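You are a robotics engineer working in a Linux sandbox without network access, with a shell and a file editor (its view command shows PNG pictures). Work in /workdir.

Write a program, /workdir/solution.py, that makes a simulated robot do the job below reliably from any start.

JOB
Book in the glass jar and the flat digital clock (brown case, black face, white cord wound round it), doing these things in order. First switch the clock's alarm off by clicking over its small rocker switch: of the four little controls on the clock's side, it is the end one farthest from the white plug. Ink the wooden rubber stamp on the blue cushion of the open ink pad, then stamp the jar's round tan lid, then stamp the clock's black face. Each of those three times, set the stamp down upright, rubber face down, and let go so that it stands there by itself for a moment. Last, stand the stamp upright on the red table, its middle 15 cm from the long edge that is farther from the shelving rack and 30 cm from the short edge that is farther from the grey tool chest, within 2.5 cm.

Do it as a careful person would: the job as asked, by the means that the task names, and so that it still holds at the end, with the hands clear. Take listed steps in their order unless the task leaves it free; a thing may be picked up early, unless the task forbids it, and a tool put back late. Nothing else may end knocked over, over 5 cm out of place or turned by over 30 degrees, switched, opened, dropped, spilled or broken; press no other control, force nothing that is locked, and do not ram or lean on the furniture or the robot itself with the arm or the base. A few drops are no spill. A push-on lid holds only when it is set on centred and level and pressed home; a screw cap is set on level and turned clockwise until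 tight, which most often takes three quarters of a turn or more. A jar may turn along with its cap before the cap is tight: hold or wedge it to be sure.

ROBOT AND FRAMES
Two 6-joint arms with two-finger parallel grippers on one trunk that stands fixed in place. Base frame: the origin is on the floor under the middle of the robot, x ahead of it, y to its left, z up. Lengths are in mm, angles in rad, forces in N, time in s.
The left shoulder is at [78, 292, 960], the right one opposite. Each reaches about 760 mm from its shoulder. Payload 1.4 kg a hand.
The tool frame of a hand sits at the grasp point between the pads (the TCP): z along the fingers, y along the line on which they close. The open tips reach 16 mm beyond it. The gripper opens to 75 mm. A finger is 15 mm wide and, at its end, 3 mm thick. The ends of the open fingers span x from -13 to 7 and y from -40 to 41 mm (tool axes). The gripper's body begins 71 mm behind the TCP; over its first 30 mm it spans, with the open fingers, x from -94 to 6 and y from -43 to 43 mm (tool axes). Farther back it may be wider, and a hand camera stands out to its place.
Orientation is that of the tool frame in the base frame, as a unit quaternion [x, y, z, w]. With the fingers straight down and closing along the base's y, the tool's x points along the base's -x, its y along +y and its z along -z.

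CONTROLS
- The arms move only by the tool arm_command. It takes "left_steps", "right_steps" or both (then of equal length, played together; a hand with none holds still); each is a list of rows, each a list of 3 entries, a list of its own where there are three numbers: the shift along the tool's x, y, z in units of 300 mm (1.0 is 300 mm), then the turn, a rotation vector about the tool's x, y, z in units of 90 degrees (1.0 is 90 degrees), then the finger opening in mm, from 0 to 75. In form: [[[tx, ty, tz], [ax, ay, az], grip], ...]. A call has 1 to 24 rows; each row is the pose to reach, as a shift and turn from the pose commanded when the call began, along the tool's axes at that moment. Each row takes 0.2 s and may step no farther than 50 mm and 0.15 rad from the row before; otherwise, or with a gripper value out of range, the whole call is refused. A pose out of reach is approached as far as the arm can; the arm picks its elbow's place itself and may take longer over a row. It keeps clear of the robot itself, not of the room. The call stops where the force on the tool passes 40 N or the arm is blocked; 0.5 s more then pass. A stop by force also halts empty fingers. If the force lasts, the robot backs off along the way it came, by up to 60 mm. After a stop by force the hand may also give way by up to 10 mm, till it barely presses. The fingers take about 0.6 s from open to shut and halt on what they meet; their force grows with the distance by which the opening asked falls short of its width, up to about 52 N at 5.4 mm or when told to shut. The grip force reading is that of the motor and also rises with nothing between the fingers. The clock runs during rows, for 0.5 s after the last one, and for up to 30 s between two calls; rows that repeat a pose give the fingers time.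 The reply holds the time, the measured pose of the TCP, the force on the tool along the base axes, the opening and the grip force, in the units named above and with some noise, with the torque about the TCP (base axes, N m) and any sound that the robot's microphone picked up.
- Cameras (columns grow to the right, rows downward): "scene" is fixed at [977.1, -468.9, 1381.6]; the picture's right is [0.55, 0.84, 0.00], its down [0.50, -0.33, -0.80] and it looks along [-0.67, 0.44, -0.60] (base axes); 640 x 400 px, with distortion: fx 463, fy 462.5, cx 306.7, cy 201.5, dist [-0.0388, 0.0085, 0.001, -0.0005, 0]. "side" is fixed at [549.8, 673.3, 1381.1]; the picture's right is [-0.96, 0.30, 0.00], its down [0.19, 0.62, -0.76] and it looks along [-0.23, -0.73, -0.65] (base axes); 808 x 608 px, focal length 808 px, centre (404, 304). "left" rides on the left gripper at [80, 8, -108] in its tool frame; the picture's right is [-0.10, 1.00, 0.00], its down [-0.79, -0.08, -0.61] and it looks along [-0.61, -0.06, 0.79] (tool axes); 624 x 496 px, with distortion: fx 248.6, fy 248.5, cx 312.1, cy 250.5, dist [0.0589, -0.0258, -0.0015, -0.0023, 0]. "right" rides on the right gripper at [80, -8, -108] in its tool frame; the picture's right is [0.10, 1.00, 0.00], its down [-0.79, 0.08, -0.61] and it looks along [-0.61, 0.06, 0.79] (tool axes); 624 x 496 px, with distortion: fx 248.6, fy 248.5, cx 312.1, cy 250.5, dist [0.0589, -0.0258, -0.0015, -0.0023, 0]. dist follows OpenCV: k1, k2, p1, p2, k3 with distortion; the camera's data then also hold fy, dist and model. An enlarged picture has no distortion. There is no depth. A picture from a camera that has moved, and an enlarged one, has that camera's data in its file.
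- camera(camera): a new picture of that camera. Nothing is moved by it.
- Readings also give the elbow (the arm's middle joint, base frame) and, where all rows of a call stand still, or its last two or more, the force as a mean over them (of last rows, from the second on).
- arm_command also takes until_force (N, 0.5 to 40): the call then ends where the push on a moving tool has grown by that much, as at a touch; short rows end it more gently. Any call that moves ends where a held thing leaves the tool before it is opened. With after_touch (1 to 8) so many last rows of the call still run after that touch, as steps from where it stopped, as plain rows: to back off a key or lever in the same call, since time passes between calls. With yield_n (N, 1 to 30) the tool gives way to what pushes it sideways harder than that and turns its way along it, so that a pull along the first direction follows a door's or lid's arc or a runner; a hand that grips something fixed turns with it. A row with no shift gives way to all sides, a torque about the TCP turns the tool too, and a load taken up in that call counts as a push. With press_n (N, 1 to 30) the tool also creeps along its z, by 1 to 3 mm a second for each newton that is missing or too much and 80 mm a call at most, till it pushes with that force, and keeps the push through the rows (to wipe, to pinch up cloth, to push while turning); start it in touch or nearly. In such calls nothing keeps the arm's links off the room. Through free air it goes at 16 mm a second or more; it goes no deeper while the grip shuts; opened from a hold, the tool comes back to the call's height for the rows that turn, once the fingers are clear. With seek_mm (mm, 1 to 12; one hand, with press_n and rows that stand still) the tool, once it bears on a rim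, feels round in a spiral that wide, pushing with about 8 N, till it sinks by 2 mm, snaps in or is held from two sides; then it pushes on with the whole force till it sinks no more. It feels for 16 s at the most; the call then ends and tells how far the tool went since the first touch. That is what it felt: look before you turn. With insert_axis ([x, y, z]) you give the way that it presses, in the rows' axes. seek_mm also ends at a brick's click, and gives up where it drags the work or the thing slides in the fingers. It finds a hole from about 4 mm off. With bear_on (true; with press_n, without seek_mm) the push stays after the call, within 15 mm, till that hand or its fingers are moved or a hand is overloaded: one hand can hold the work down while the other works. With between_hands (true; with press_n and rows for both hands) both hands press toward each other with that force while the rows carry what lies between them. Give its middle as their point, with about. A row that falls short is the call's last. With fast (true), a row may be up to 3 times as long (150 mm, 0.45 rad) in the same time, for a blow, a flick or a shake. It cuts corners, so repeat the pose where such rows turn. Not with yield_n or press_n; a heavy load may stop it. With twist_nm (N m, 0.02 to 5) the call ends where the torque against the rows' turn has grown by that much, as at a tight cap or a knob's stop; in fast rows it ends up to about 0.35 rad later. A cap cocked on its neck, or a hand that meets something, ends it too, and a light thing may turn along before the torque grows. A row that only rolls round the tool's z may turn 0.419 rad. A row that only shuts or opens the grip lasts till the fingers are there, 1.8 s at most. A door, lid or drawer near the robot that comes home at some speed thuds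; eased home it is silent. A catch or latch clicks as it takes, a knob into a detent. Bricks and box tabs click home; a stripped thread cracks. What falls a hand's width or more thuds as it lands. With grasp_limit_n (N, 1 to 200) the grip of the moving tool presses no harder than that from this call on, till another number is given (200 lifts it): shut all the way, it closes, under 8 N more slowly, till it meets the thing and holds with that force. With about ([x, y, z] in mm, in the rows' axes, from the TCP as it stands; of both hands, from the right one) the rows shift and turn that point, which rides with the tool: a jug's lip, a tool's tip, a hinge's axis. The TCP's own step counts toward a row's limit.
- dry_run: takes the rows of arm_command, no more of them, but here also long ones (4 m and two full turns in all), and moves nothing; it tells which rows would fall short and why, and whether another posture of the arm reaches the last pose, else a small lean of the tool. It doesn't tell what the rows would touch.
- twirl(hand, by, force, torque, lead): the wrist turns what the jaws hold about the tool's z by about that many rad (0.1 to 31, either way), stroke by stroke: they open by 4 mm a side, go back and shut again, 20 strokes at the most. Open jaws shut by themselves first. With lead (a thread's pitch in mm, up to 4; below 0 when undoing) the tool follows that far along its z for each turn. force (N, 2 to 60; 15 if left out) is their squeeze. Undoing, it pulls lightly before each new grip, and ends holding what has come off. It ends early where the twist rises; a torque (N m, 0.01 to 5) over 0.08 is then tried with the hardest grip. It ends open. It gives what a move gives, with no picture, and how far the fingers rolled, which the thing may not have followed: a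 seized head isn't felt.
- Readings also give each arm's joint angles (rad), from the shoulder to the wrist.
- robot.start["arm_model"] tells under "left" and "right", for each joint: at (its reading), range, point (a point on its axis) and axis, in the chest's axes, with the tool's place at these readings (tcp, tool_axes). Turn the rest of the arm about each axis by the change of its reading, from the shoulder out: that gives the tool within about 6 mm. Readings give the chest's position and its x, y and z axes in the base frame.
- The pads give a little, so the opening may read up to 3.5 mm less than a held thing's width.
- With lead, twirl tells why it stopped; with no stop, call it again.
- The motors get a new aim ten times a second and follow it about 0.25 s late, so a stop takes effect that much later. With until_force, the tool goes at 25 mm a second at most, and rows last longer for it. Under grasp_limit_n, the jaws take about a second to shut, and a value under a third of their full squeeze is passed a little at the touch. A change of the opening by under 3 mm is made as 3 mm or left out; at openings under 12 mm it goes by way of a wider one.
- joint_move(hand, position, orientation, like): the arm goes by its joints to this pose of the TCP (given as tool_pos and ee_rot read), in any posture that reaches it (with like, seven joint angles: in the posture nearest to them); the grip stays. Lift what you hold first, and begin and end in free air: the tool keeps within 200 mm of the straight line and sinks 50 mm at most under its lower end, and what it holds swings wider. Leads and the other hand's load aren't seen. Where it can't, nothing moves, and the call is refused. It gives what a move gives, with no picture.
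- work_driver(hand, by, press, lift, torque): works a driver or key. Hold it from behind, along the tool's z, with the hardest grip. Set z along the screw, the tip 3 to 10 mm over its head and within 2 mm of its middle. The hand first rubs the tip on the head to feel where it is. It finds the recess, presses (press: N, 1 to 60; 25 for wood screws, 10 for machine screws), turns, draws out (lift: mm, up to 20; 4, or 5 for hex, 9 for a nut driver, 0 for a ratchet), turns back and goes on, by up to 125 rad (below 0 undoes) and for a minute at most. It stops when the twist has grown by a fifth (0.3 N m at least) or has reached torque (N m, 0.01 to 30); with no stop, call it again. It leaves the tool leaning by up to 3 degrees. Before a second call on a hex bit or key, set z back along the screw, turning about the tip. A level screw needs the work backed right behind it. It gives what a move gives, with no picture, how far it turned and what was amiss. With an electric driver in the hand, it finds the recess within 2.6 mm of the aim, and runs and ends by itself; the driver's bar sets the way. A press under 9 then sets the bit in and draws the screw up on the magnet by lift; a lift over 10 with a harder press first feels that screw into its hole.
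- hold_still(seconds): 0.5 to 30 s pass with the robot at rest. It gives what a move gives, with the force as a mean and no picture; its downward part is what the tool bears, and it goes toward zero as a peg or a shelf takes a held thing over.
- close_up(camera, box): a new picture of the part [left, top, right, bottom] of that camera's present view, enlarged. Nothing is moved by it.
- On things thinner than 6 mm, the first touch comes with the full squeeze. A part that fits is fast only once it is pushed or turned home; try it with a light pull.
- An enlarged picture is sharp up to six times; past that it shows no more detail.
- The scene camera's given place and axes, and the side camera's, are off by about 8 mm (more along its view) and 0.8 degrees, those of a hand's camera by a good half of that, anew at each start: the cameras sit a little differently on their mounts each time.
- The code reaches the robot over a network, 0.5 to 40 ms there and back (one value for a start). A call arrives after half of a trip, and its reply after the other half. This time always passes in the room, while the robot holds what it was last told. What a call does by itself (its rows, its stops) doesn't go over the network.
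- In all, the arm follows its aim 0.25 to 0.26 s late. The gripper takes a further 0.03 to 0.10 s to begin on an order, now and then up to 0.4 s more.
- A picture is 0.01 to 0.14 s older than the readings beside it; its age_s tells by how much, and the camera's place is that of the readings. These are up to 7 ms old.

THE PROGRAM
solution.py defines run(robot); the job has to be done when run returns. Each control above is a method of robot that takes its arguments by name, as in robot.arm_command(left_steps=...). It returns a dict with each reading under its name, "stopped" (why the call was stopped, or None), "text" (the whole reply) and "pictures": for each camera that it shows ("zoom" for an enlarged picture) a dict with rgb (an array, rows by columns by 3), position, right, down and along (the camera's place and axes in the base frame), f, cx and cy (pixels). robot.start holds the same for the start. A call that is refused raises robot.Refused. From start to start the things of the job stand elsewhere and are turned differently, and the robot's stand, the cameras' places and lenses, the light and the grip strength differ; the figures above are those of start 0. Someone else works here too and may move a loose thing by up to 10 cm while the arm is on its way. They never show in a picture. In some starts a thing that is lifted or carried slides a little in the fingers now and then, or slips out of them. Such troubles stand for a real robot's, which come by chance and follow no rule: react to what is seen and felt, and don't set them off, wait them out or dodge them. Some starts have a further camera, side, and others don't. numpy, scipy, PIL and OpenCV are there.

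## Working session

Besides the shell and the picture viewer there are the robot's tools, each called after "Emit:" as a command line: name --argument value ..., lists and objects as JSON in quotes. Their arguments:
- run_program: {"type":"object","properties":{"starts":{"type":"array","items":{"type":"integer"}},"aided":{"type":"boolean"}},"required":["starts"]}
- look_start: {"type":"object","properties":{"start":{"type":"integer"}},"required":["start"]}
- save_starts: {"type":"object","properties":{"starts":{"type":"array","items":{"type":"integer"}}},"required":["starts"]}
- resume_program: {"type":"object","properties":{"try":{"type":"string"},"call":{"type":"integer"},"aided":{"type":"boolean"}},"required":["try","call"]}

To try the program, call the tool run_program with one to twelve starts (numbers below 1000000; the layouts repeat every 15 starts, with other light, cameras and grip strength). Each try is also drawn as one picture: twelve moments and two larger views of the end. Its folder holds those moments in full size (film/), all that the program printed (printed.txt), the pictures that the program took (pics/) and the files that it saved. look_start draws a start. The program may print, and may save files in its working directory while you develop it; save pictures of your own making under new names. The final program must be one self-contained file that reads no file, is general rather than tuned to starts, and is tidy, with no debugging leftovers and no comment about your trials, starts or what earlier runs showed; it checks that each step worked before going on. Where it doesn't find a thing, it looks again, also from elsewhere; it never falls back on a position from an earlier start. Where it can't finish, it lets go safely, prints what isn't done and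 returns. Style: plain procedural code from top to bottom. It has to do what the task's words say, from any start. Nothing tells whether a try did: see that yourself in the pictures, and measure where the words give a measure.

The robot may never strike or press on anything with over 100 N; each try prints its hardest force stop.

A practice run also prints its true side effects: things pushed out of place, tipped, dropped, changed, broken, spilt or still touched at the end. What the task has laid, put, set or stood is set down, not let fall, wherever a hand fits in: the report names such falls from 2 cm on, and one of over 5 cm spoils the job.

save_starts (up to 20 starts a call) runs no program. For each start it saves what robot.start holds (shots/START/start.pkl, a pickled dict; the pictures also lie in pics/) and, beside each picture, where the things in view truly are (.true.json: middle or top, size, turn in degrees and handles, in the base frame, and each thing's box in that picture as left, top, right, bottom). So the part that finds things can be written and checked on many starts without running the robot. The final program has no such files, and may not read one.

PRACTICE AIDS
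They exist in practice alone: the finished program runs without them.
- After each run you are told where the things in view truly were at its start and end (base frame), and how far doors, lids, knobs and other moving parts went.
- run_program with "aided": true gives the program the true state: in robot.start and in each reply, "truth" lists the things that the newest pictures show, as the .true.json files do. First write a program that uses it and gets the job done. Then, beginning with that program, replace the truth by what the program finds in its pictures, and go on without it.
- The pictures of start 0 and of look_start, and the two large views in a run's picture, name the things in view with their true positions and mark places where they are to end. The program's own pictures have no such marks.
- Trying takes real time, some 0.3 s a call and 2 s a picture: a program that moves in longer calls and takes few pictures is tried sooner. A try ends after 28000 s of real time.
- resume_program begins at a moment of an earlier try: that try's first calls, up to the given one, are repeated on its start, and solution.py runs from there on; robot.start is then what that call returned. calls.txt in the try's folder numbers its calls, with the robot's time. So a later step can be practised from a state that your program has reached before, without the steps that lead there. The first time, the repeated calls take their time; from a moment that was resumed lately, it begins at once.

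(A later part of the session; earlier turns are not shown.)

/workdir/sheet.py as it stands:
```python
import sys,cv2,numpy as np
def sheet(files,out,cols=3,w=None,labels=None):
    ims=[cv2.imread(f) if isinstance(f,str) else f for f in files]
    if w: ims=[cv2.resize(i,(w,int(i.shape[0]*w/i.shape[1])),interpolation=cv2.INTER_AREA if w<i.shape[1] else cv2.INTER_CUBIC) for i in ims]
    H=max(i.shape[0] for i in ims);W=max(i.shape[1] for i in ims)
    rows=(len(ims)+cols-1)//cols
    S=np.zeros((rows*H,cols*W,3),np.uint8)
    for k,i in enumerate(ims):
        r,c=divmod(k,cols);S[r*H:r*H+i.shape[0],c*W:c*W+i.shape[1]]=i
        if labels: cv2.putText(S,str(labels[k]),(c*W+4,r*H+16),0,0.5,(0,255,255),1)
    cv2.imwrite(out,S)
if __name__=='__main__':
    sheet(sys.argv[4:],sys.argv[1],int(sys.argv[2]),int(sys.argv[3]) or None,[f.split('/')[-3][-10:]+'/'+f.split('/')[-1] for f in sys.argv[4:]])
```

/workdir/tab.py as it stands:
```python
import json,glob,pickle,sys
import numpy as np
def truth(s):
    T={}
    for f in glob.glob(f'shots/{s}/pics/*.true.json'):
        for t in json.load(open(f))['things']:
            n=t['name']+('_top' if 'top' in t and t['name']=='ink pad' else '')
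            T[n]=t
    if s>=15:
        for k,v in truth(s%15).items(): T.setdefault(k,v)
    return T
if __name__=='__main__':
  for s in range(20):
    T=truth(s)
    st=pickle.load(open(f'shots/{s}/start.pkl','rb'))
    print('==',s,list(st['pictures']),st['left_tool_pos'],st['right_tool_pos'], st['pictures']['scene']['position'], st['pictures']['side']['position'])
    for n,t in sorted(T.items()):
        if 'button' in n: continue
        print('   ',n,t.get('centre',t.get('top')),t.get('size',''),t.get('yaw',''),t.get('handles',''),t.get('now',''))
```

```bash
mkdir -p /workdir/src && cd /workdir && cat > src/1_head.py <<'E'
"""Switch the clock's alarm off, ink the stamp, stamp the jar's lid and the clock, and stand the stamp on its spot.

The left arm does the job, guided by its own camera. Things are found by fitting their known outlines to a picture.
Poses are 4 x 4 matrices in the base frame; a thing's origin is the middle of its foot. Lengths are in mm.
"""
import cv2
import numpy as np
from scipy.spatial.transform import Rotation
import pickle, time, traceback  # DBG

UP = np.array([0., 0., 1.])
LENS = np.array([80., 8., -107.6])
FINGER = np.array([[-31.7, .3, -21.5], [-17.6, 0, -1.1], [-3.5, -.2, 13.5], [5.9, 0, 14.3], [10.7, 0, 8.7],
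                   [8.2, 2.1, 11.4], [8, 4.2, 1], [7.6, 7, -13.4], [9.4, 12.7, -31.4]])
OPEN = 75
KNOB = np.array([0., 0., 61.5])
TOPS = dict(table=0., pad=14., jar=90., clock=49.)
CONTROLS = (55.2, 21.2, -7.1, -39.6)
PANEL = 122.

LOG = open('log.txt', 'w') if __name__ != 'lib' else None  # DBG
TAPE = []  # DBG
def log(*a):  # DBG
    with np.printoptions(precision=1, suppress=True, linewidth=200):  # DBG
        print(*[round(float(x), 2) if isinstance(x, (float, np.floating)) else x for x in a], file=LOG, flush=True)  # DBG
def brief(T):  # DBG
    return '(%.1f %.1f %.1f yaw %.1f lean %.1f)' % (*T[:3, 3], np.degrees(yaw_of(T)), np.degrees(lean_of(T)))  # DBG


# Geometry

def pose(place=(0, 0, 0), turn=(0, 0, 0)):
    T = np.eye(4)
    T[:3, :3], T[:3, 3] = cv2.Rodrigues(np.array(turn, float))[0], place
    return T


def apply(T, points):
    return np.asarray(points) @ T[:3, :3].T + T[:3, 3]


def inverse(T):
    return np.linalg.inv(T)


def nudged(T, x):
    """T shifted by x[:3] and turned about its own origin by x[3:], both in the base's axes."""
    return pose(T[:3, 3] + x[:3], x[3:]) @ pose(-T[:3, 3]) @ T


def turn_of(T):
    return Rotation.from_matrix(T[:3, :3]).as_rotvec()


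def yaw_of(T):
    return np.arctan2(T[1, 0], T[0, 0])


def lean_of(T):
    return np.arccos(np.clip(T[2, 2], -1, 1))


def distance(A, B):
    return np.linalg.norm(A[:3, 3] - B[:3, 3])


def unit(v):
    return v / (np.linalg.norm(v, axis=-1, keepdims=True) + 1e-12)


def ramp(x, zero, one):
    return np.clip((x - zero) / (one - zero), 0, 1)


def solve(misfit, x, spread, scale, rounds=3):
    """Robust least squares on pixel misfits, with x expected within `spread` of zero."""
    for _ in range(rounds):
        r = misfit(x)
        J = np.column_stack([(misfit(x + d) - r) / d.sum() for d in np.diag(spread * 1e-4)])
        weight = .25 / (1 + (r / scale) ** 2) ** 2
        x = x - np.linalg.solve(J.T @ (J * weight[:, None]) + np.diag(spread ** -2.), J.T @ (weight * r) + x / spread ** 2)
    return x


# Shapes: for each thing, groups of convex parts with the colour that fills them

def lathe(*profile):
    a = np.linspace(0, 2 * np.pi, 36, endpoint=False)
    return np.vstack([np.c_[r * np.cos(a), r * np.sin(a), 0 * a + z] for r, z in profile])


def rectangle(x0, x1, y0, y1, z):
    return np.array([[x0, y0, z], [x0, y1, z], [x1, y1, z], [x1, y0, z]], float)


def block(x0, x1, y0, y1, z0, z1):
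    return np.vstack([rectangle(x0, x1, y0, y1, z0), rectangle(x0, x1, y0, y1, z1)])


def rounded(corners, radius):
    return np.vstack([corners + d for d in lathe((radius, 0))[::3]])


BALL = lathe(*[(15.9 * np.sin(a), KNOB[2] + 15.9 * np.cos(a)) for a in np.linspace(0, 2.4, 13)], (7.3, 36))
SHAPES = dict(
    stamp=[('wood', [rounded(block(-27.3, 27.3, -11.5, 11.5, 6, 16.5), 3), lathe((8.3, 16.5), (7.3, 36)), BALL])],
    jar=[('wood', [lathe((34.7, 75), (34.7, 88.5), (33.2, 90))])],
    pad=[('blue', [rectangle(-50, 50, -31.3, 31.3, 14)])],
    table=[('table', [rectangle(0, 1578, -911, 0, 0)])],
    clock=[('brown', [block(-88.5, 89.5, -124, PANEL, 0, 50)]),
           ('not brown', [rectangle(-80.4, 73.2, -113, 116, 49.5)]),
           ('display', [rectangle(-15.3, 36, -77, 81, 47.3)]),
           ('not brown', [block(x - w, x + w, PANEL, PANEL + 4.5, 26 - h, 26 + h)
                          for x, w, h in zip(CONTROLS, (4.5, 4.5, 4.5, 9.5), (4.5, 4.5, 4.5, 6))])])
CORDS = [[(-88, 76), (-60, 93), (-30, 97), (15, 99)], [(-88, 45), (-40, 42), (20, 28), (60, 23), (88, 27)],
         [(-88, 16), (-30, 20), (20, 29), (88, 34)], [(-88, -10), (-30, -1), (30, 6), (88, 11)]]
PLUG = [(15, 94), (15, 104), (57, 114), (57, 85)]
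E
cat > src/2_vision.py <<'E'


# Pictures

def grey_gains(rgb):
    pixels = cv2.blur(rgb, (5, 5))[::4, ::4].reshape(-1, 3).astype(float)
    pixels, gains = pixels[(pixels.max(1) < 245) & (pixels.max(1) > 60)], np.ones(3)
    for limit in (.35, .2, .12):
        grey = pixels[np.ptp(pixels * gains, axis=1) < limit * (pixels * gains).max(1)]
        if len(grey) > 50:
            gains = 1 / np.median(grey / grey.mean(1, keepdims=True), 0)
    return gains


def read_pose(reply, hand='left'):
    return pose(reply[hand + '_tool_pos'], Rotation.from_quat(reply[hand + '_ee_rot']).as_rotvec())


def make_view(job, picture):
    """A picture with its camera, and maps of how well each pixel matches the colours of the things."""
    image = cv2.GaussianBlur(picture['rgb'].astype(np.float32), (0, 0), .8) * np.float32(job['gains'] / 255)
    hue, sat, value = cv2.split(cv2.cvtColor(image, cv2.COLOR_RGB2HSV))
    hue = (hue + 60) % 360 - 60

    def band(a, b, c, d, dull, rich):
        return ramp(hue, a, b) * ramp(hue, d, c) * ramp(sat, dull, rich) * ramp(value, .04, .08)

    view = {'image': image, 'value': value, 'table': band(-35, -25, 11, 15, .08, .2), 'wood': band(19, 24, 52, 60, .15, .3),
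            'blue': band(195, 205, 238, 248, .2, .4), 'display': band(-25, -18, -2, 4, .4, .6),
            'brown': band(7, 12, 25, 30, .2, .33), 'white': ramp(value, .45, .6) * ramp(sat, .25, .15),
            'read': read_pose(job['reply']), 'mount': np.eye(4), 'grip': job['reply']['left_grip_width'],
            'f': np.array([picture['f'], picture.get('fy', picture['f'])]), 'c': np.array([picture['cx'], picture['cy']]),
            'dist': np.array(picture.get('dist', np.zeros(5)), float)}
    view['not brown'] = 1 - view['brown']
    view['mount'][:3, :3] = view['read'][:3, :3].T @ np.column_stack([picture['right'], picture['down'], picture['along']])
    seat_view(job, view)
    return view


def seat_view(job, view):
    """Place the view's camera by the hand's calibration, and mark what the gripper hides."""
    view['mount'][:3, 3] = job['lens']
    view['tool'] = view['read'] @ job['twist']
    view['camera'] = view['tool'] @ view['mount']
    view['hidden'] = np.zeros(view['value'].shape, np.uint8)
    cover(view, view['tool'], [block(-94, 6, -62, 62, -95, -71)])
    for side in (1, -1):
        finger = np.r_[FINGER, block(-45, 10, 0, 24, -71, -60)] + [0, view['grip'] / 2, 0]
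        cover(view, view['tool'], [finger * [1, side, 1]])


def cover(view, T, parts):
    for part in parts:
        hull = cv2.convexHull(np.clip(project(view, apply(T, part)), -5000, 5000).astype(np.int32))
        cv2.fillConvexPoly(view['hidden'], hull, 1)
        cv2.polylines(view['hidden'], [hull], True, 1, 5)


def project(view, points, camera=None):
    camera = view['camera'] if camera is None else camera
    d = (np.atleast_2d(points) - camera[:3, 3]) @ camera[:3, :3]
    x, y = (d[:, :2] / np.maximum(d[:, 2:], .01)).T
    k1, k2, p1, p2 = view['dist'][:4]
    r2 = np.minimum(x * x + y * y, 3)
    s = 1 + k1 * r2 + k2 * r2 * r2
    return np.c_[x * s + 2 * p1 * x * y + p2 * (r2 + 2 * x * x), y * s + p1 * (r2 + 2 * y * y) + 2 * p2 * x * y] * view['f'] + view['c']


def on_plane(view, pixels, z):
    lens = np.array([[view['f'][0], 0, view['c'][0]], [0, view['f'][1], view['c'][1]], [0, 0, 1]])
    xy = cv2.undistortPoints(np.asarray(pixels, float).reshape(-1, 1, 2), lens, view['dist']).reshape(-1, 2)
    rays, eye = np.c_[xy, np.ones(len(xy))] @ view['camera'][:3, :3].T, view['camera'][:3, 3]
    return eye + rays * min(z - eye[2], -1) / np.minimum(rays[:, 2:], -1e-3)


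def sample(image, pixels, outside=None):
    pixels = np.clip(pixels, -9999, 9999).astype(np.float32)
    border = dict(borderMode=cv2.BORDER_REPLICATE) if outside is None else dict(borderValue=outside)
    return cv2.remap(image, pixels[..., 0], pixels[..., 1], cv2.INTER_LINEAR, **border)


def in_sight(view, pixels):
    return sample(view['hidden'], pixels[None], 1)[0] == 0


# Fitting outlines to a picture

def outline(view, T, parts):
    """Points along the silhouette of the parts (in the thing's frame), with their outward directions in the picture."""
    eye = apply(inverse(T), view['camera'][:3, 3])
    ahead = unit(unit(np.vstack(parts) - eye).mean(0))
    right = unit(np.cross(ahead, [.3, .2, .9]))
    axes = np.c_[right, np.cross(ahead, right), ahead]

    def flat(points):
        d = (points - eye) @ axes
        return d[:, :2] / np.maximum(d[:, 2:], 1)

    loops = [P[cv2.convexHull(flat(P).astype(np.float32), returnPoints=False).ravel()] if np.ptp(P[:, 2]) else P for P in parts]
    points, onward = [], []
    for loop in loops:
        closed = np.r_[loop, loop[:1]]
        way = np.r_[0, np.cumsum(np.linalg.norm(np.diff(closed, axis=0), axis=1))]
        step = max(3 * np.linalg.norm(loop - eye, axis=1).min() / view['f'][0], way[-1] / 600)
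        s = np.arange(step / 2, way[-1], step)
        here, there = [np.column_stack([np.interp(s + e, way, column) for column in closed.T]) for e in (0, .05)]
        keep = np.linalg.norm(here - eye, axis=1) < 800
        for other in loops:
            if other is not loop:
                corners = flat(other)
                out = unit(np.roll(corners, -1, 0) - corners)[:, ::-1] * [1, -1]
                keep &= (flat(here) @ out.T - (corners * out).sum(1)).max(1) > -1e-3
        points.append(here[keep])
        onward.append(there[keep])
    points = np.vstack(points)
    return points, unit(project(view, apply(T, np.vstack(onward))) - project(view, apply(T, points)))[:, ::-1] * [1, -1]


def find_edges(view, inside, pixels, outward, reach):
    """Where, along each outward direction, the colour `inside` ends at a sharp edge; and whether it does."""
    k, rows = np.arange(-reach - 3, reach + 4.), np.arange(len(pixels))
    line = pixels[:, None] + k[:, None] * outward[:, None]
    match, colour = sample(inside, line), sample(view['image'], line)
    slope = np.linalg.norm(colour[:, 2:] - colour[:, :-2], axis=2)
    drop = (match[:, :-6] + match[:, 1:-5] - match[:, 5:-1] - match[:, 6:]) / 2
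    best = (np.clip(drop, 0, 1) * np.sqrt(slope[:, 2:-2]) * (1 - .4 * (k[3:-3] / reach) ** 2)).argmax(1)
    near = slope[rows[:, None], best[:, None] + np.arange(5)]
    near = (near - near.min(1, keepdims=True)) ** 2 + 1e-12
    offset = k[best + 3] + near @ np.arange(-2, 3) / near.sum(1)
    return pixels + offset[:, None] * outward, drop[rows, best] > .4


def match_outline(view, kind, T, reach):
    """The thing's visible outline points, their directions and the edges found for them, and how many were looked for."""
    eye, found, sought = apply(inverse(T), view['camera'][:3, 3]), [np.zeros((0, 7))], 0
    for colour, parts in SHAPES[kind]:
        from_above = np.ptp(parts[0][:, 2]) > 0 or eye[2] - parts[0][0, 2] > 25
        if not from_above or (kind == 'clock' and len(parts) > 1 and eye[1] < PANEL + 40):
            continue
        points, outward = outline(view, T, parts)
        pixels = project(view, apply(T, points))
        if not len(points):
            continue
        keep = in_sight(view, pixels + 3 * outward) & in_sight(view, pixels - 3 * outward)
        if kind == 'stamp':
            keep &= (points[:, 2] > 7) | (abs(points[:, 0]) > 27)    # a white label covers one long side
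        if keep.any():
            edges, ok = find_edges(view, view[colour], pixels[keep], outward[keep], reach)
            found.append(np.c_[points[keep], outward[keep], edges][ok & in_sight(view, edges)])
            sought += keep.sum()
    return np.vstack(found), sought


def edge_misfit(view, matches, T, camera=None):
    return ((project(view, apply(T, matches[:, :3]), camera) - matches[:, 5:]) * matches[:, 3:5]).sum(1)


def fit(view, kind, guess, spread, reaches=(14, 9, 5, 3, 3)):
    """The pose near `guess` that suits the picture best, with the count and share of outline points that agree."""
    x = np.zeros(6)
    for reach in reaches:
        matches, sought = match_outline(view, kind, nudged(guess, x), reach)
        if len(matches) < 10:
            return dict(pose=guess, count=0, share=0., kind=kind)
        x = solve(lambda x: edge_misfit(view, matches, nudged(guess, x)), x, np.array(spread, float), max(1.2, reach / 2))
    agree = abs(edge_misfit(view, matches, nudged(guess, x))) < 1.5
    return dict(pose=nudged(guess, x), count=agree.sum(), share=agree.sum() / sought, kind=kind, view=view, matches=matches[agree])


def best_fit(view, kind, guesses, spread):
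    """The best fit from any of the guesses, or None if even that is not convincing."""
    fits = [fit(view, kind, guess, spread) for guess in guesses]
    for f in sorted(fits, key=lambda f: -f['count'] * f['share'])[:1]:  # DBG
        log('   fit', kind, len(fits), brief(f['pose']), f['count'], f['share'])  # DBG
        TAPE.append(('fit', view.get('n'), kind, f['pose'], f['count'], f['share']))  # DBG
    fits = [f for f in fits if f['count'] >= 20 and f['share'] >= dict(table=.3, clock=.4).get(kind, .6)]
    return max(fits, key=lambda f: f['count'] * f['share'], default=None)


# First guesses

def blobs(view, colour, z, least, most):
    """Middles, on the plane z, of the patches of a colour whose area is between `least` and `most` square mm."""
    mask = cv2.morphologyEx(np.uint8((view[colour] > .5) & (view['hidden'] == 0)), cv2.MORPH_OPEN, np.ones((3, 3)))
    _, _, stats, middles = cv2.connectedComponentsWithStats(mask)
    found = []
    for pixels, middle in zip(stats[1:, cv2.CC_STAT_AREA], middles[1:]):
        place = on_plane(view, middle, z)[0]
        depth = (place - view['camera'][:3, 3]) @ view['camera'][:3, 2]
        if depth < 700 and least < pixels * (depth / view['f'][0]) ** 2 < most:
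            found.append((pixels, place))
    return [place for _, place in sorted(found, key=lambda f: -f[0])[:5]]


def table_guesses(view, z):
    """The table's corner at which the robot stands: x runs along its long edge, to the robot's left."""
    mask = cv2.morphologyEx(np.uint8((view['table'] > .5) & (view['hidden'] == 0)), cv2.MORPH_OPEN, np.ones((7, 7)))
    patches = cv2.findContours(mask, cv2.RETR_EXTERNAL, cv2.CHAIN_APPROX_NONE)[0]
    if not patches:
        return []
    rim = on_plane(view, max(patches, key=cv2.contourArea), z)
    rim = rim[np.linalg.norm(rim - view['camera'][:3, 3], axis=1) < 700]
    if len(rim) < 50:
        return []
    hull = cv2.approxPolyDP(cv2.convexHull(np.float32(rim[:, :2])), 6, True)[:, 0]
    guesses = []
    for side in sorted(np.roll(hull, -1, 0) - hull, key=lambda s: -np.hypot(*s))[:5]:
        axes = pose(turn=UP * (np.arctan2(side[1], side[0]) % (np.pi / 2)))
        local = rim @ axes[:3, :3]
        guesses.append(axes @ pose((local[:, 0].min(), local[:, 1].max(), z)))
    return guesses


def clock_guesses(view, z):
    """Matches of a drawing of the clock's top against the picture, as seen from straight above."""
    step, half = 4, 40
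    origin = np.r_[view['camera'][:2, 3] - 600, z + 50]
    grid = origin + step * np.dstack([*np.meshgrid(np.arange(300), np.arange(300)), np.zeros((300, 300))])
    pixels = project(view, grid.reshape(-1, 3)).reshape(300, 300, 2)
    layers = np.dstack([view['brown'], view['display'], view['white']]) * (view['hidden'] == 0)[..., None]
    seen = sample(np.float32(layers), pixels, 0)
    matches = []
    for yaw in np.radians(np.arange(0, 360, 6)):
        def cells(points):
            flat = np.array(points, float)[:, :2] @ pose(turn=UP * yaw)[:2, :2].T
            return np.int32(np.round(flat / step + half))

        drawing = np.zeros((2 * half + 1, 2 * half + 1, 3), np.float32)
        for (_, parts), colour in zip(SHAPES['clock'], ((1, 0, 0), (-.3, -.3, -.1), (0, 1, 0))):
            cv2.fillConvexPoly(drawing, cells(parts[0][:4]), colour)
        cv2.polylines(drawing, [cells(cord) for cord in CORDS], False, (0, 0, 1))
        cv2.fillConvexPoly(drawing, cells(PLUG), (0, 0, 1))
        _, score, _, cell = cv2.minMaxLoc(cv2.matchTemplate(seen, drawing, cv2.TM_CCORR))
        matches.append((score, pose(np.r_[origin[:2] + step * (np.array(cell) + half), z], UP * yaw)))
    return [T for _, T in sorted(matches, key=lambda m: -m[0])[:4]]


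def guesses_for(view, kind, z):
    """Rough upright poses at which a thing may stand on the level z."""
    if kind in ('table', 'clock'):
        return table_guesses(view, z) if kind == 'table' else clock_guesses(view, z)
    colour, height, least, most, yaws = dict(stamp=('wood', 35, 700, 5000, 4), jar=('wood', 85, 1200, 9000, 1),
                                             pad=('blue', 14, 1000, 11000, 6))[kind]
    return [pose(place - UP * height, UP * np.pi * k / yaws)
            for place in blobs(view, colour, z + height, least, most) for k in range(yaws)]


# Calibration of the hand

def calibrate_lens(job, views):
    """Where the camera sits on the gripper, from the outlines of the open fingers."""
    points, onward = [], []
    for side in (1, -1):
        rim = ((FINGER + [0, OPEN / 2, 0]) * [1, side, 1])[::side]
        for a, b in zip(rim, rim[1:]):
            points += [a + (b - a) * (k + .5) / 6 for k in range(6)]
            onward += [a + (b - a) * (k + .6) / 6 for k in range(6)]
    points, x, first = np.array(points), np.zeros(3), views[0]
    for reach in (16, 10, 6, 3):
        camera = pose(LENS + x, turn_of(first['mount']))
        pixels = project(first, points, camera)
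        outward = unit(project(first, np.array(onward), camera) - pixels)[:, ::-1] * [1, -1]
        matches = []
        for view in views:
            shade = np.percentile(sample(view['value'], (pixels - 5 * outward)[None]), 40)
            edges, ok = find_edges(view, ramp(view['value'], shade + .17, shade + .07), pixels, outward, reach)
            matches.append(np.c_[points, outward, edges][ok])
        matches = np.vstack(matches)
        x = solve(lambda x: edge_misfit(first, matches, np.eye(4), pose(LENS + x, turn_of(camera))), x, np.full(3, 6.), max(1, reach / 3))
    log('lens', x, len(matches), (abs(edge_misfit(first, matches, np.eye(4), pose(LENS + x, turn_of(camera)))) < 1.5).sum())  # DBG
    job['lens'] = LENS + x


def calibrate_hand(job, views, sightings):
    """How the hand is truly turned against its readings, the table's height and the things' places, from several views."""
    first = {s['kind']: s['pose'] for s in sorted(sightings, key=lambda s: s['count'])}
    kinds = list(first)
    spread = np.array([.1] * 3 + [40] + [40, 40, .3] * len(kinds) + ([2.5] * 3 + [.007] * 3) * len(views))

    def unpack(x):
        places = {kind: pose((*(first[kind][:2, 3] + d[:2]), job['level'] + x[3]), UP * (yaw_of(first[kind]) + d[2]))
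                  for kind, d in zip(kinds, x[4:].reshape(-1, 3))}
        slack = x[4 + 3 * len(kinds):].reshape(-1, 6)
        return places, {id(v): nudged(v['tool'] @ pose(turn=x[:3]), d) @ v['mount'] for v, d in zip(views, slack)}

    def misfit(x):
        places, cameras = unpack(x)
        parts = []
        for s in sightings:
            flip = np.pi * round((yaw_of(s['pose']) - yaw_of(first[s['kind']])) / np.pi)
            parts.append(edge_misfit(s['view'], s['matches'], places[s['kind']] @ pose(turn=UP * flip), cameras[id(s['view'])]))
        return np.concatenate(parts)

    x = np.zeros(len(spread))
    for scale in (40, 10, 3, 1.5):
        x = solve(misfit, x, spread, scale)
    log('hand', np.degrees(x[:3]), job['level'] + x[3], (abs(misfit(x)) < 1.5).mean(), x[4 + 3 * len(kinds):].reshape(-1, 6)[:, :3].ravel())  # DBG
    job['places'].update(unpack(x)[0])
    job['twist'], job['level'] = job['twist'] @ pose(turn=x[:3]), job['level'] + x[3]
E
cat > lib.py <<'E'
"""dev helper: load src/*.py into a namespace"""
import glob,types,sys
def load(upto='9'):
    m=types.ModuleType('lib');m.__dict__['__name__']='lib'
    src=''.join(open(f).read() for f in sorted(glob.glob('/workdir/src/*.py')) if f.split('/')[-1][0]<=upto)
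    open('/tmp/libsrc.py','w').write(src)
    exec(compile(src,'/tmp/libsrc.py','exec'),m.__dict__)
    return m
import cv2,numpy as np
def draw(L,view,items,scale=1.5,gain=None):
    im=view['image'][...,::-1]
    im=np.clip((im*(gain or 1))**0.8*255,0,255).astype(np.uint8)
    im=cv2.resize(im,None,fx=scale,fy=scale,interpolation=cv2.INTER_CUBIC)
    for c in cv2.findContours(view['hidden'],cv2.RETR_LIST,cv2.CHAIN_APPROX_NONE)[0]: cv2.polylines(im,[np.int32(c*scale)],True,(120,60,120))
    for kind,T in items:
        m,_=L.match_outline(view,kind,T,3);r=L.edge_misfit(view,m,T) if len(m) else []
        for col,parts in L.SHAPES[kind]:
            P,N=L.outline(view,T,parts)
            if len(P):
                for a in np.clip(L.project(view,L.apply(T,P)),-99,9999): cv2.circle(im,(int((a[0]+.5)*scale),int((a[1]+.5)*scale)),0,(0,200,255),-1)
        for a,e in zip(m,r):
            if abs(e)<1.5: cv2.circle(im,(int((a[5]+.5)*scale),int((a[6]+.5)*scale)),1 if scale>1.9 else 0,(0,255,0),-1)
    return im
E
cat > t1.py <<'E'
import lib,pickle,sys,time,numpy as np
from sheet import sheet
from tab import truth
L=lib.load('2')
ims=[]
for d in ('runs/004_start0','runs/004_start4','runs/004_start12'):
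    s=int(d.split('start')[1]);st,log=pickle.load(open(d+'/log.pkl','rb'))
    job=dict(reply=st,gains=L.grey_gains(st['pictures']['left']['rgb']),lens=L.LENS,twist=np.eye(4),level=760.,places={})
    views=[L.make_view(job,st['pictures']['left'])]
    for i in (2,4):
        job['reply']=log[i][1];views.append(L.make_view(job,log[i][2]['pictures']['left']))
    t=time.time()
    L.calibrate_lens(job,[views[0],views[2]])
    for kinds,spread in ((('table','pad','jar','stamp'),[30,30,25,.07,.07,.5]),(('table','pad','jar','stamp','clock'),[30,30,6,.015,.015,.5])):
        S=[]
        for v in views:
            L.seat_view(job,v)
            S+=[L.best_fit(v,k,L.guesses_for(v,k,job['level']),spread) for k in kinds]
        S=[x for x in S if x]
        L.calibrate_hand(job,views,S)
        print('time',time.time()-t)
    T=truth(s)
    for k,n in (('stamp','rubber stamp'),('jar','lid'),('clock','digital clock')): print(k,L.brief(job['places'][k]) if k in job['places'] else None,T[n]['centre'])
    print(L.brief(job['places']['pad']),T['ink pad_top'],L.brief(job['places']['table']))
    ims+=[lib.draw(L,v,[(x['kind'],x['pose']) for x in S if x['view'] is v],1) for v in views]
sheet(ims,'v/a.png',3)
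E
python3 t1.py
```

```text
lens [ 0.7  3.1 -1.2] 159 155
   fit table 5 (205.0 131.9 758.8 yaw 44.3 lean 2.9) 122 0.73
   fit pad 12 (370.3 209.2 754.3 yaw 16.2 lean 1.4) 72 1.0
   fit jar 3 (613.1 149.1 762.8 yaw -2.6 lean 1.9) 40 0.93
   fit stamp 8 (489.0 122.1 769.5 yaw 42.2 lean 2.5) 42 0.91
   fit table 5 (245.6 85.4 761.7 yaw 45.9 lean 0.0) 24 0.3
   fit jar 3 (608.3 148.8 759.4 yaw -3.0 lean 1.8) 57 0.95
   fit stamp 8 (499.8 122.6 751.0 yaw 42.9 lean 1.1) 45 0.94
   fit table 5 (231.9 117.4 760.5 yaw 42.2 lean 0.0) 33 0.47
   fit jar 3 (607.3 151.1 771.3 yaw -1.5 lean 2.8) 55 0.98
   fit stamp 4 (503.5 124.2 764.0 yaw 41.9 lean 1.0) 63 0.91
hand [-2.5  1.3 -1.2] 761.07 0.94 [ 0.5 -0.2  3.7  0.4  1.5 -0.7 -0.9 -1.5 -3. ]
time 0.7919015884399414
   fit table 5 (200.1 141.7 761.1 yaw 45.7 lean 0.2) 126 0.73
   fit pad 12 (363.5 222.3 754.9 yaw 17.4 lean 0.2) 72 1.0
   fit jar 3 (601.0 166.5 758.7 yaw -9.3 lean 0.1) 44 1.0
   fit stamp 8 (485.2 137.3 762.3 yaw 45.5 lean 0.3) 42 0.93
   fit clock 4 (586.2 -167.2 759.4 yaw -134.8 lean 0.2) 77 0.48
   fit table 5 (247.1 87.5 761.2 yaw 48.3 lean 0.0) 21 0.28
   fit jar 3 (605.4 163.9 762.6 yaw -0.3 lean 0.0) 59 0.98
   fit stamp 8 (495.5 134.7 758.8 yaw 41.3 lean 0.3) 42 0.88
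   fit clock 4 (587.6 -168.5 765.9 yaw 45.2 lean 0.2) 255 0.71
   fit table 5 (227.4 120.3 761.1 yaw 45.3 lean 0.0) 31 0.44
   fit jar 3 (606.0 168.3 767.7 yaw -5.0 lean 0.4) 56 1.0
   fit stamp 4 (500.4 136.3 762.7 yaw 45.9 lean 0.2) 65 0.92
   fit clock 4 (588.0 -164.1 770.8 yaw 45.5 lean 0.6) 148 0.37
hand [-0.3  0.2 -0.1] 762.37 0.99 [ 0.9 -0.3  3.5 -0.1  1.7 -0.6 -0.8 -1.5 -2.9]
time 3.032059669494629
stamp (491.9 137.9 762.4 yaw 43.6 lean 0.0) [495.0, 142.0, 799.0]
jar (604.8 168.0 762.4 yaw -0.3 lean 0.0) [608.0, 170.0, 837.0]
clock (589.0 -165.0 762.4 yaw 45.4 lean 0.0) [586.0, -161.0, 785.0]
(364.2 223.4 762.4 yaw 17.5 lean 0.0) {'name': 'ink pad', 'top': [367.0, 229.0, 774.0], 'size': [96.0, 58.0], 'yaw': -163.0} (202.4 142.6 762.4 yaw 45.8 lean 0.0)
lens [-0.   0.8  2.4] 179 175
   fit table 5 (177.9 174.9 760.9 yaw 44.7 lean 2.5) 135 0.76
   fit pad 6 (343.2 141.1 762.0 yaw 44.9 lean 0.4) 73 0.99
   fit jar 4 (576.7 192.6 769.5 yaw -6.3 lean 1.9) 49 0.98
   fit stamp 8 (468.8 163.4 760.8 yaw 43.7 lean 1.3) 44 0.96
   fit table 5 (278.4 57.2 757.7 yaw 47.1 lean 0.0) 22 0.27
   fit jar 4 (577.8 187.4 762.7 yaw 2.9 lean 2.4) 63 0.97
   fit stamp 8 (468.9 161.1 753.3 yaw 45.3 lean 2.5) 44 0.98
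   fit table 5 (215.4 129.1 763.4 yaw 44.8 lean 0.1) 18 0.25
   fit pad 6 (342.2 142.9 766.9 yaw 44.6 lean 0.2) 49 1.0
   fit jar 3 (576.1 191.4 774.1 yaw 1.0 lean 2.6) 62 1.0
   fit stamp 4 (467.5 164.6 768.3 yaw 44.0 lean 1.4) 71 0.89
hand [-1.1  2.4 -0.8] 761.95 0.99 [ 0.1 -0.1  3.   0.2  0.8  1.  -0.2 -0.9 -4. ]
time 0.7522027492523193
   fit table 5 (167.1 176.7 761.9 yaw 45.5 lean 0.1) 138 0.78
   fit pad 12 (334.2 145.5 758.7 yaw 46.0 lean 0.2) 74 1.0
   fit jar 4 (566.2 201.3 759.4 yaw -1.8 lean 0.1) 48 0.94
   fit stamp 12 (455.4 171.4 759.8 yaw 44.6 lean 0.1) 44 0.96
   fit clock 4 (549.1 -131.4 762.4 yaw 45.2 lean 0.5) 230 0.77
   fit table 5 (264.2 69.7 761.9 yaw 48.8 lean 0.0) 20 0.27
   fit jar 4 (569.5 198.4 761.8 yaw 5.9 lean 0.1) 62 0.97
   fit stamp 12 (459.1 170.0 758.2 yaw 46.0 lean 0.2) 44 1.0
   fit clock 4 (549.6 -133.4 764.6 yaw 45.1 lean 0.3) 362 0.83
   fit table 5 (193.7 149.7 762.4 yaw 45.4 lean 0.0) 23 0.32
   fit pad 6 (339.4 145.2 761.9 yaw 46.4 lean 0.0) 46 0.96
   fit jar 3 (570.6 201.5 766.5 yaw -0.8 lean 0.3) 62 1.0
   fit stamp 4 (459.9 171.4 765.1 yaw 45.7 lean 0.3) 69 0.88
   fit clock 4 (549.9 -130.2 769.1 yaw 45.4 lean 0.6) 224 0.47
hand [-0.4 -0.4  0.2] 764.63 0.98 [-0.2 -0.9  3.4 -0.6  1.6  0.8  0.8 -0.7 -4.2]
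time 3.264275312423706
stamp (457.7 171.9 764.6 yaw 45.4 lean 0.0) [460.0, 177.0, 799.0]
jar (570.1 201.0 764.6 yaw 2.4 lean 0.0) [573.0, 205.0, 837.0]
clock (551.5 -131.5 764.6 yaw 45.1 lean 0.0) [551.0, -126.0, 785.0]
(335.9 147.7 764.6 yaw 45.8 lean 0.0) {'name': 'ink pad', 'top': [338.0, 154.0, 774.0], 'size': [96.0, 58.0], 'yaw': 45.0} (170.1 178.5 764.6 yaw 45.4 lean 0.0)
lens [ 1.2  8.1 -4.1] 174 158
   fit table 5 (195.7 151.2 759.9 yaw 45.0 lean 0.1) 117 0.7
   fit pad 12 (364.5 110.5 761.5 yaw 19.8 lean 3.1) 71 0.99
   fit jar 2 (587.9 169.7 757.1 yaw 7.2 lean 1.8) 42 0.95
   fit stamp 8 (480.0 142.0 758.2 yaw 41.6 lean 1.8) 45 0.98
   fit table 5 (271.2 64.5 759.5 yaw 48.5 lean 0.0) 17 0.27
   fit pad 6 (366.2 110.6 755.4 yaw 19.0 lean 0.5) 34 1.0
   fit jar 3 (598.7 170.6 754.6 yaw -1.0 lean 2.1) 57 0.95
   fit stamp 8 (491.4 143.7 748.7 yaw 43.1 lean 2.8) 44 0.94
   fit table 5 (202.8 160.6 772.9 yaw 44.9 lean 0.1) 20 0.28
   fit pad 6 (368.8 111.8 754.7 yaw 18.1 lean 2.7) 72 1.0
   fit jar 4 (593.3 171.2 752.2 yaw -6.7 lean 2.4) 55 0.98
   fit stamp 8 (495.0 141.5 748.8 yaw 44.6 lean 2.2) 62 0.9
hand [-0.7 -1.6  0.4] 757.64 0.93 [ 0.5  0.6  0.2  0.1  0.4 -1.  -0.7 -1.1  0.8]
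time 0.9288256168365479
   fit table 5 (203.0 155.2 757.6 yaw 44.5 lean 0.1) 116 0.69
   fit pad 12 (370.9 111.9 762.1 yaw 18.2 lean 0.6) 70 0.97
   fit jar 2 (606.8 169.6 757.8 yaw -7.6 lean 0.1) 41 0.95
   fit stamp 8 (491.6 142.7 758.9 yaw 37.1 lean 0.1) 42 0.95
   fit clock 4 (358.2 -157.8 758.2 yaw 7.2 lean 0.0) 9 0.02
   fit table 5 (329.7 18.8 757.2 yaw 48.0 lean 0.0) 21 0.17
   fit pad 6 (373.0 111.0 757.3 yaw 18.7 lean 0.0) 34 1.0
   fit jar 3 (608.4 169.4 758.7 yaw 4.8 lean 0.1) 58 0.97
   fit stamp 4 (498.1 142.8 754.6 yaw 41.1 lean 0.4) 43 0.9
   fit clock 4 (582.7 -161.9 759.2 yaw 44.0 lean 0.6) 237 0.7
   fit table 5 (234.3 114.0 758.0 yaw 47.4 lean 0.0) 24 0.34
   fit pad 6 (374.7 111.8 755.8 yaw 19.1 lean 0.6) 73 1.0
   fit jar 4 (607.1 171.4 757.6 yaw -5.4 lean 0.1) 54 0.98
   fit stamp 8 (499.6 142.2 754.6 yaw 45.2 lean 0.2) 63 0.9
   fit clock 4 (590.6 -151.0 757.3 yaw 48.9 lean 1.0) 148 0.33
hand [-0.  -0.3 -0.1] 759.1 0.94 [ 0.5  0.2 -0.1 -0.4  0.7 -1.3 -0.1 -0.9  1.3]
time 3.3595895767211914
stamp (495.0 142.6 759.1 yaw 42.3 lean 0.0) [495.0, 142.0, 799.0]
jar (608.6 170.2 759.1 yaw -0.2 lean 0.0) [608.0, 170.0, 837.0]
clock (585.4 -162.3 759.1 yaw 44.2 lean 0.0) [586.0, -161.0, 785.0]
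(373.3 111.5 759.1 yaw 19.0 lean 0.0) {'name': 'ink pad', 'top': [373.0, 109.0, 774.0], 'size': [96.0, 58.0], 'yaw': -161.0} (204.9 155.5 759.1 yaw 44.5 lean 0.0)
```

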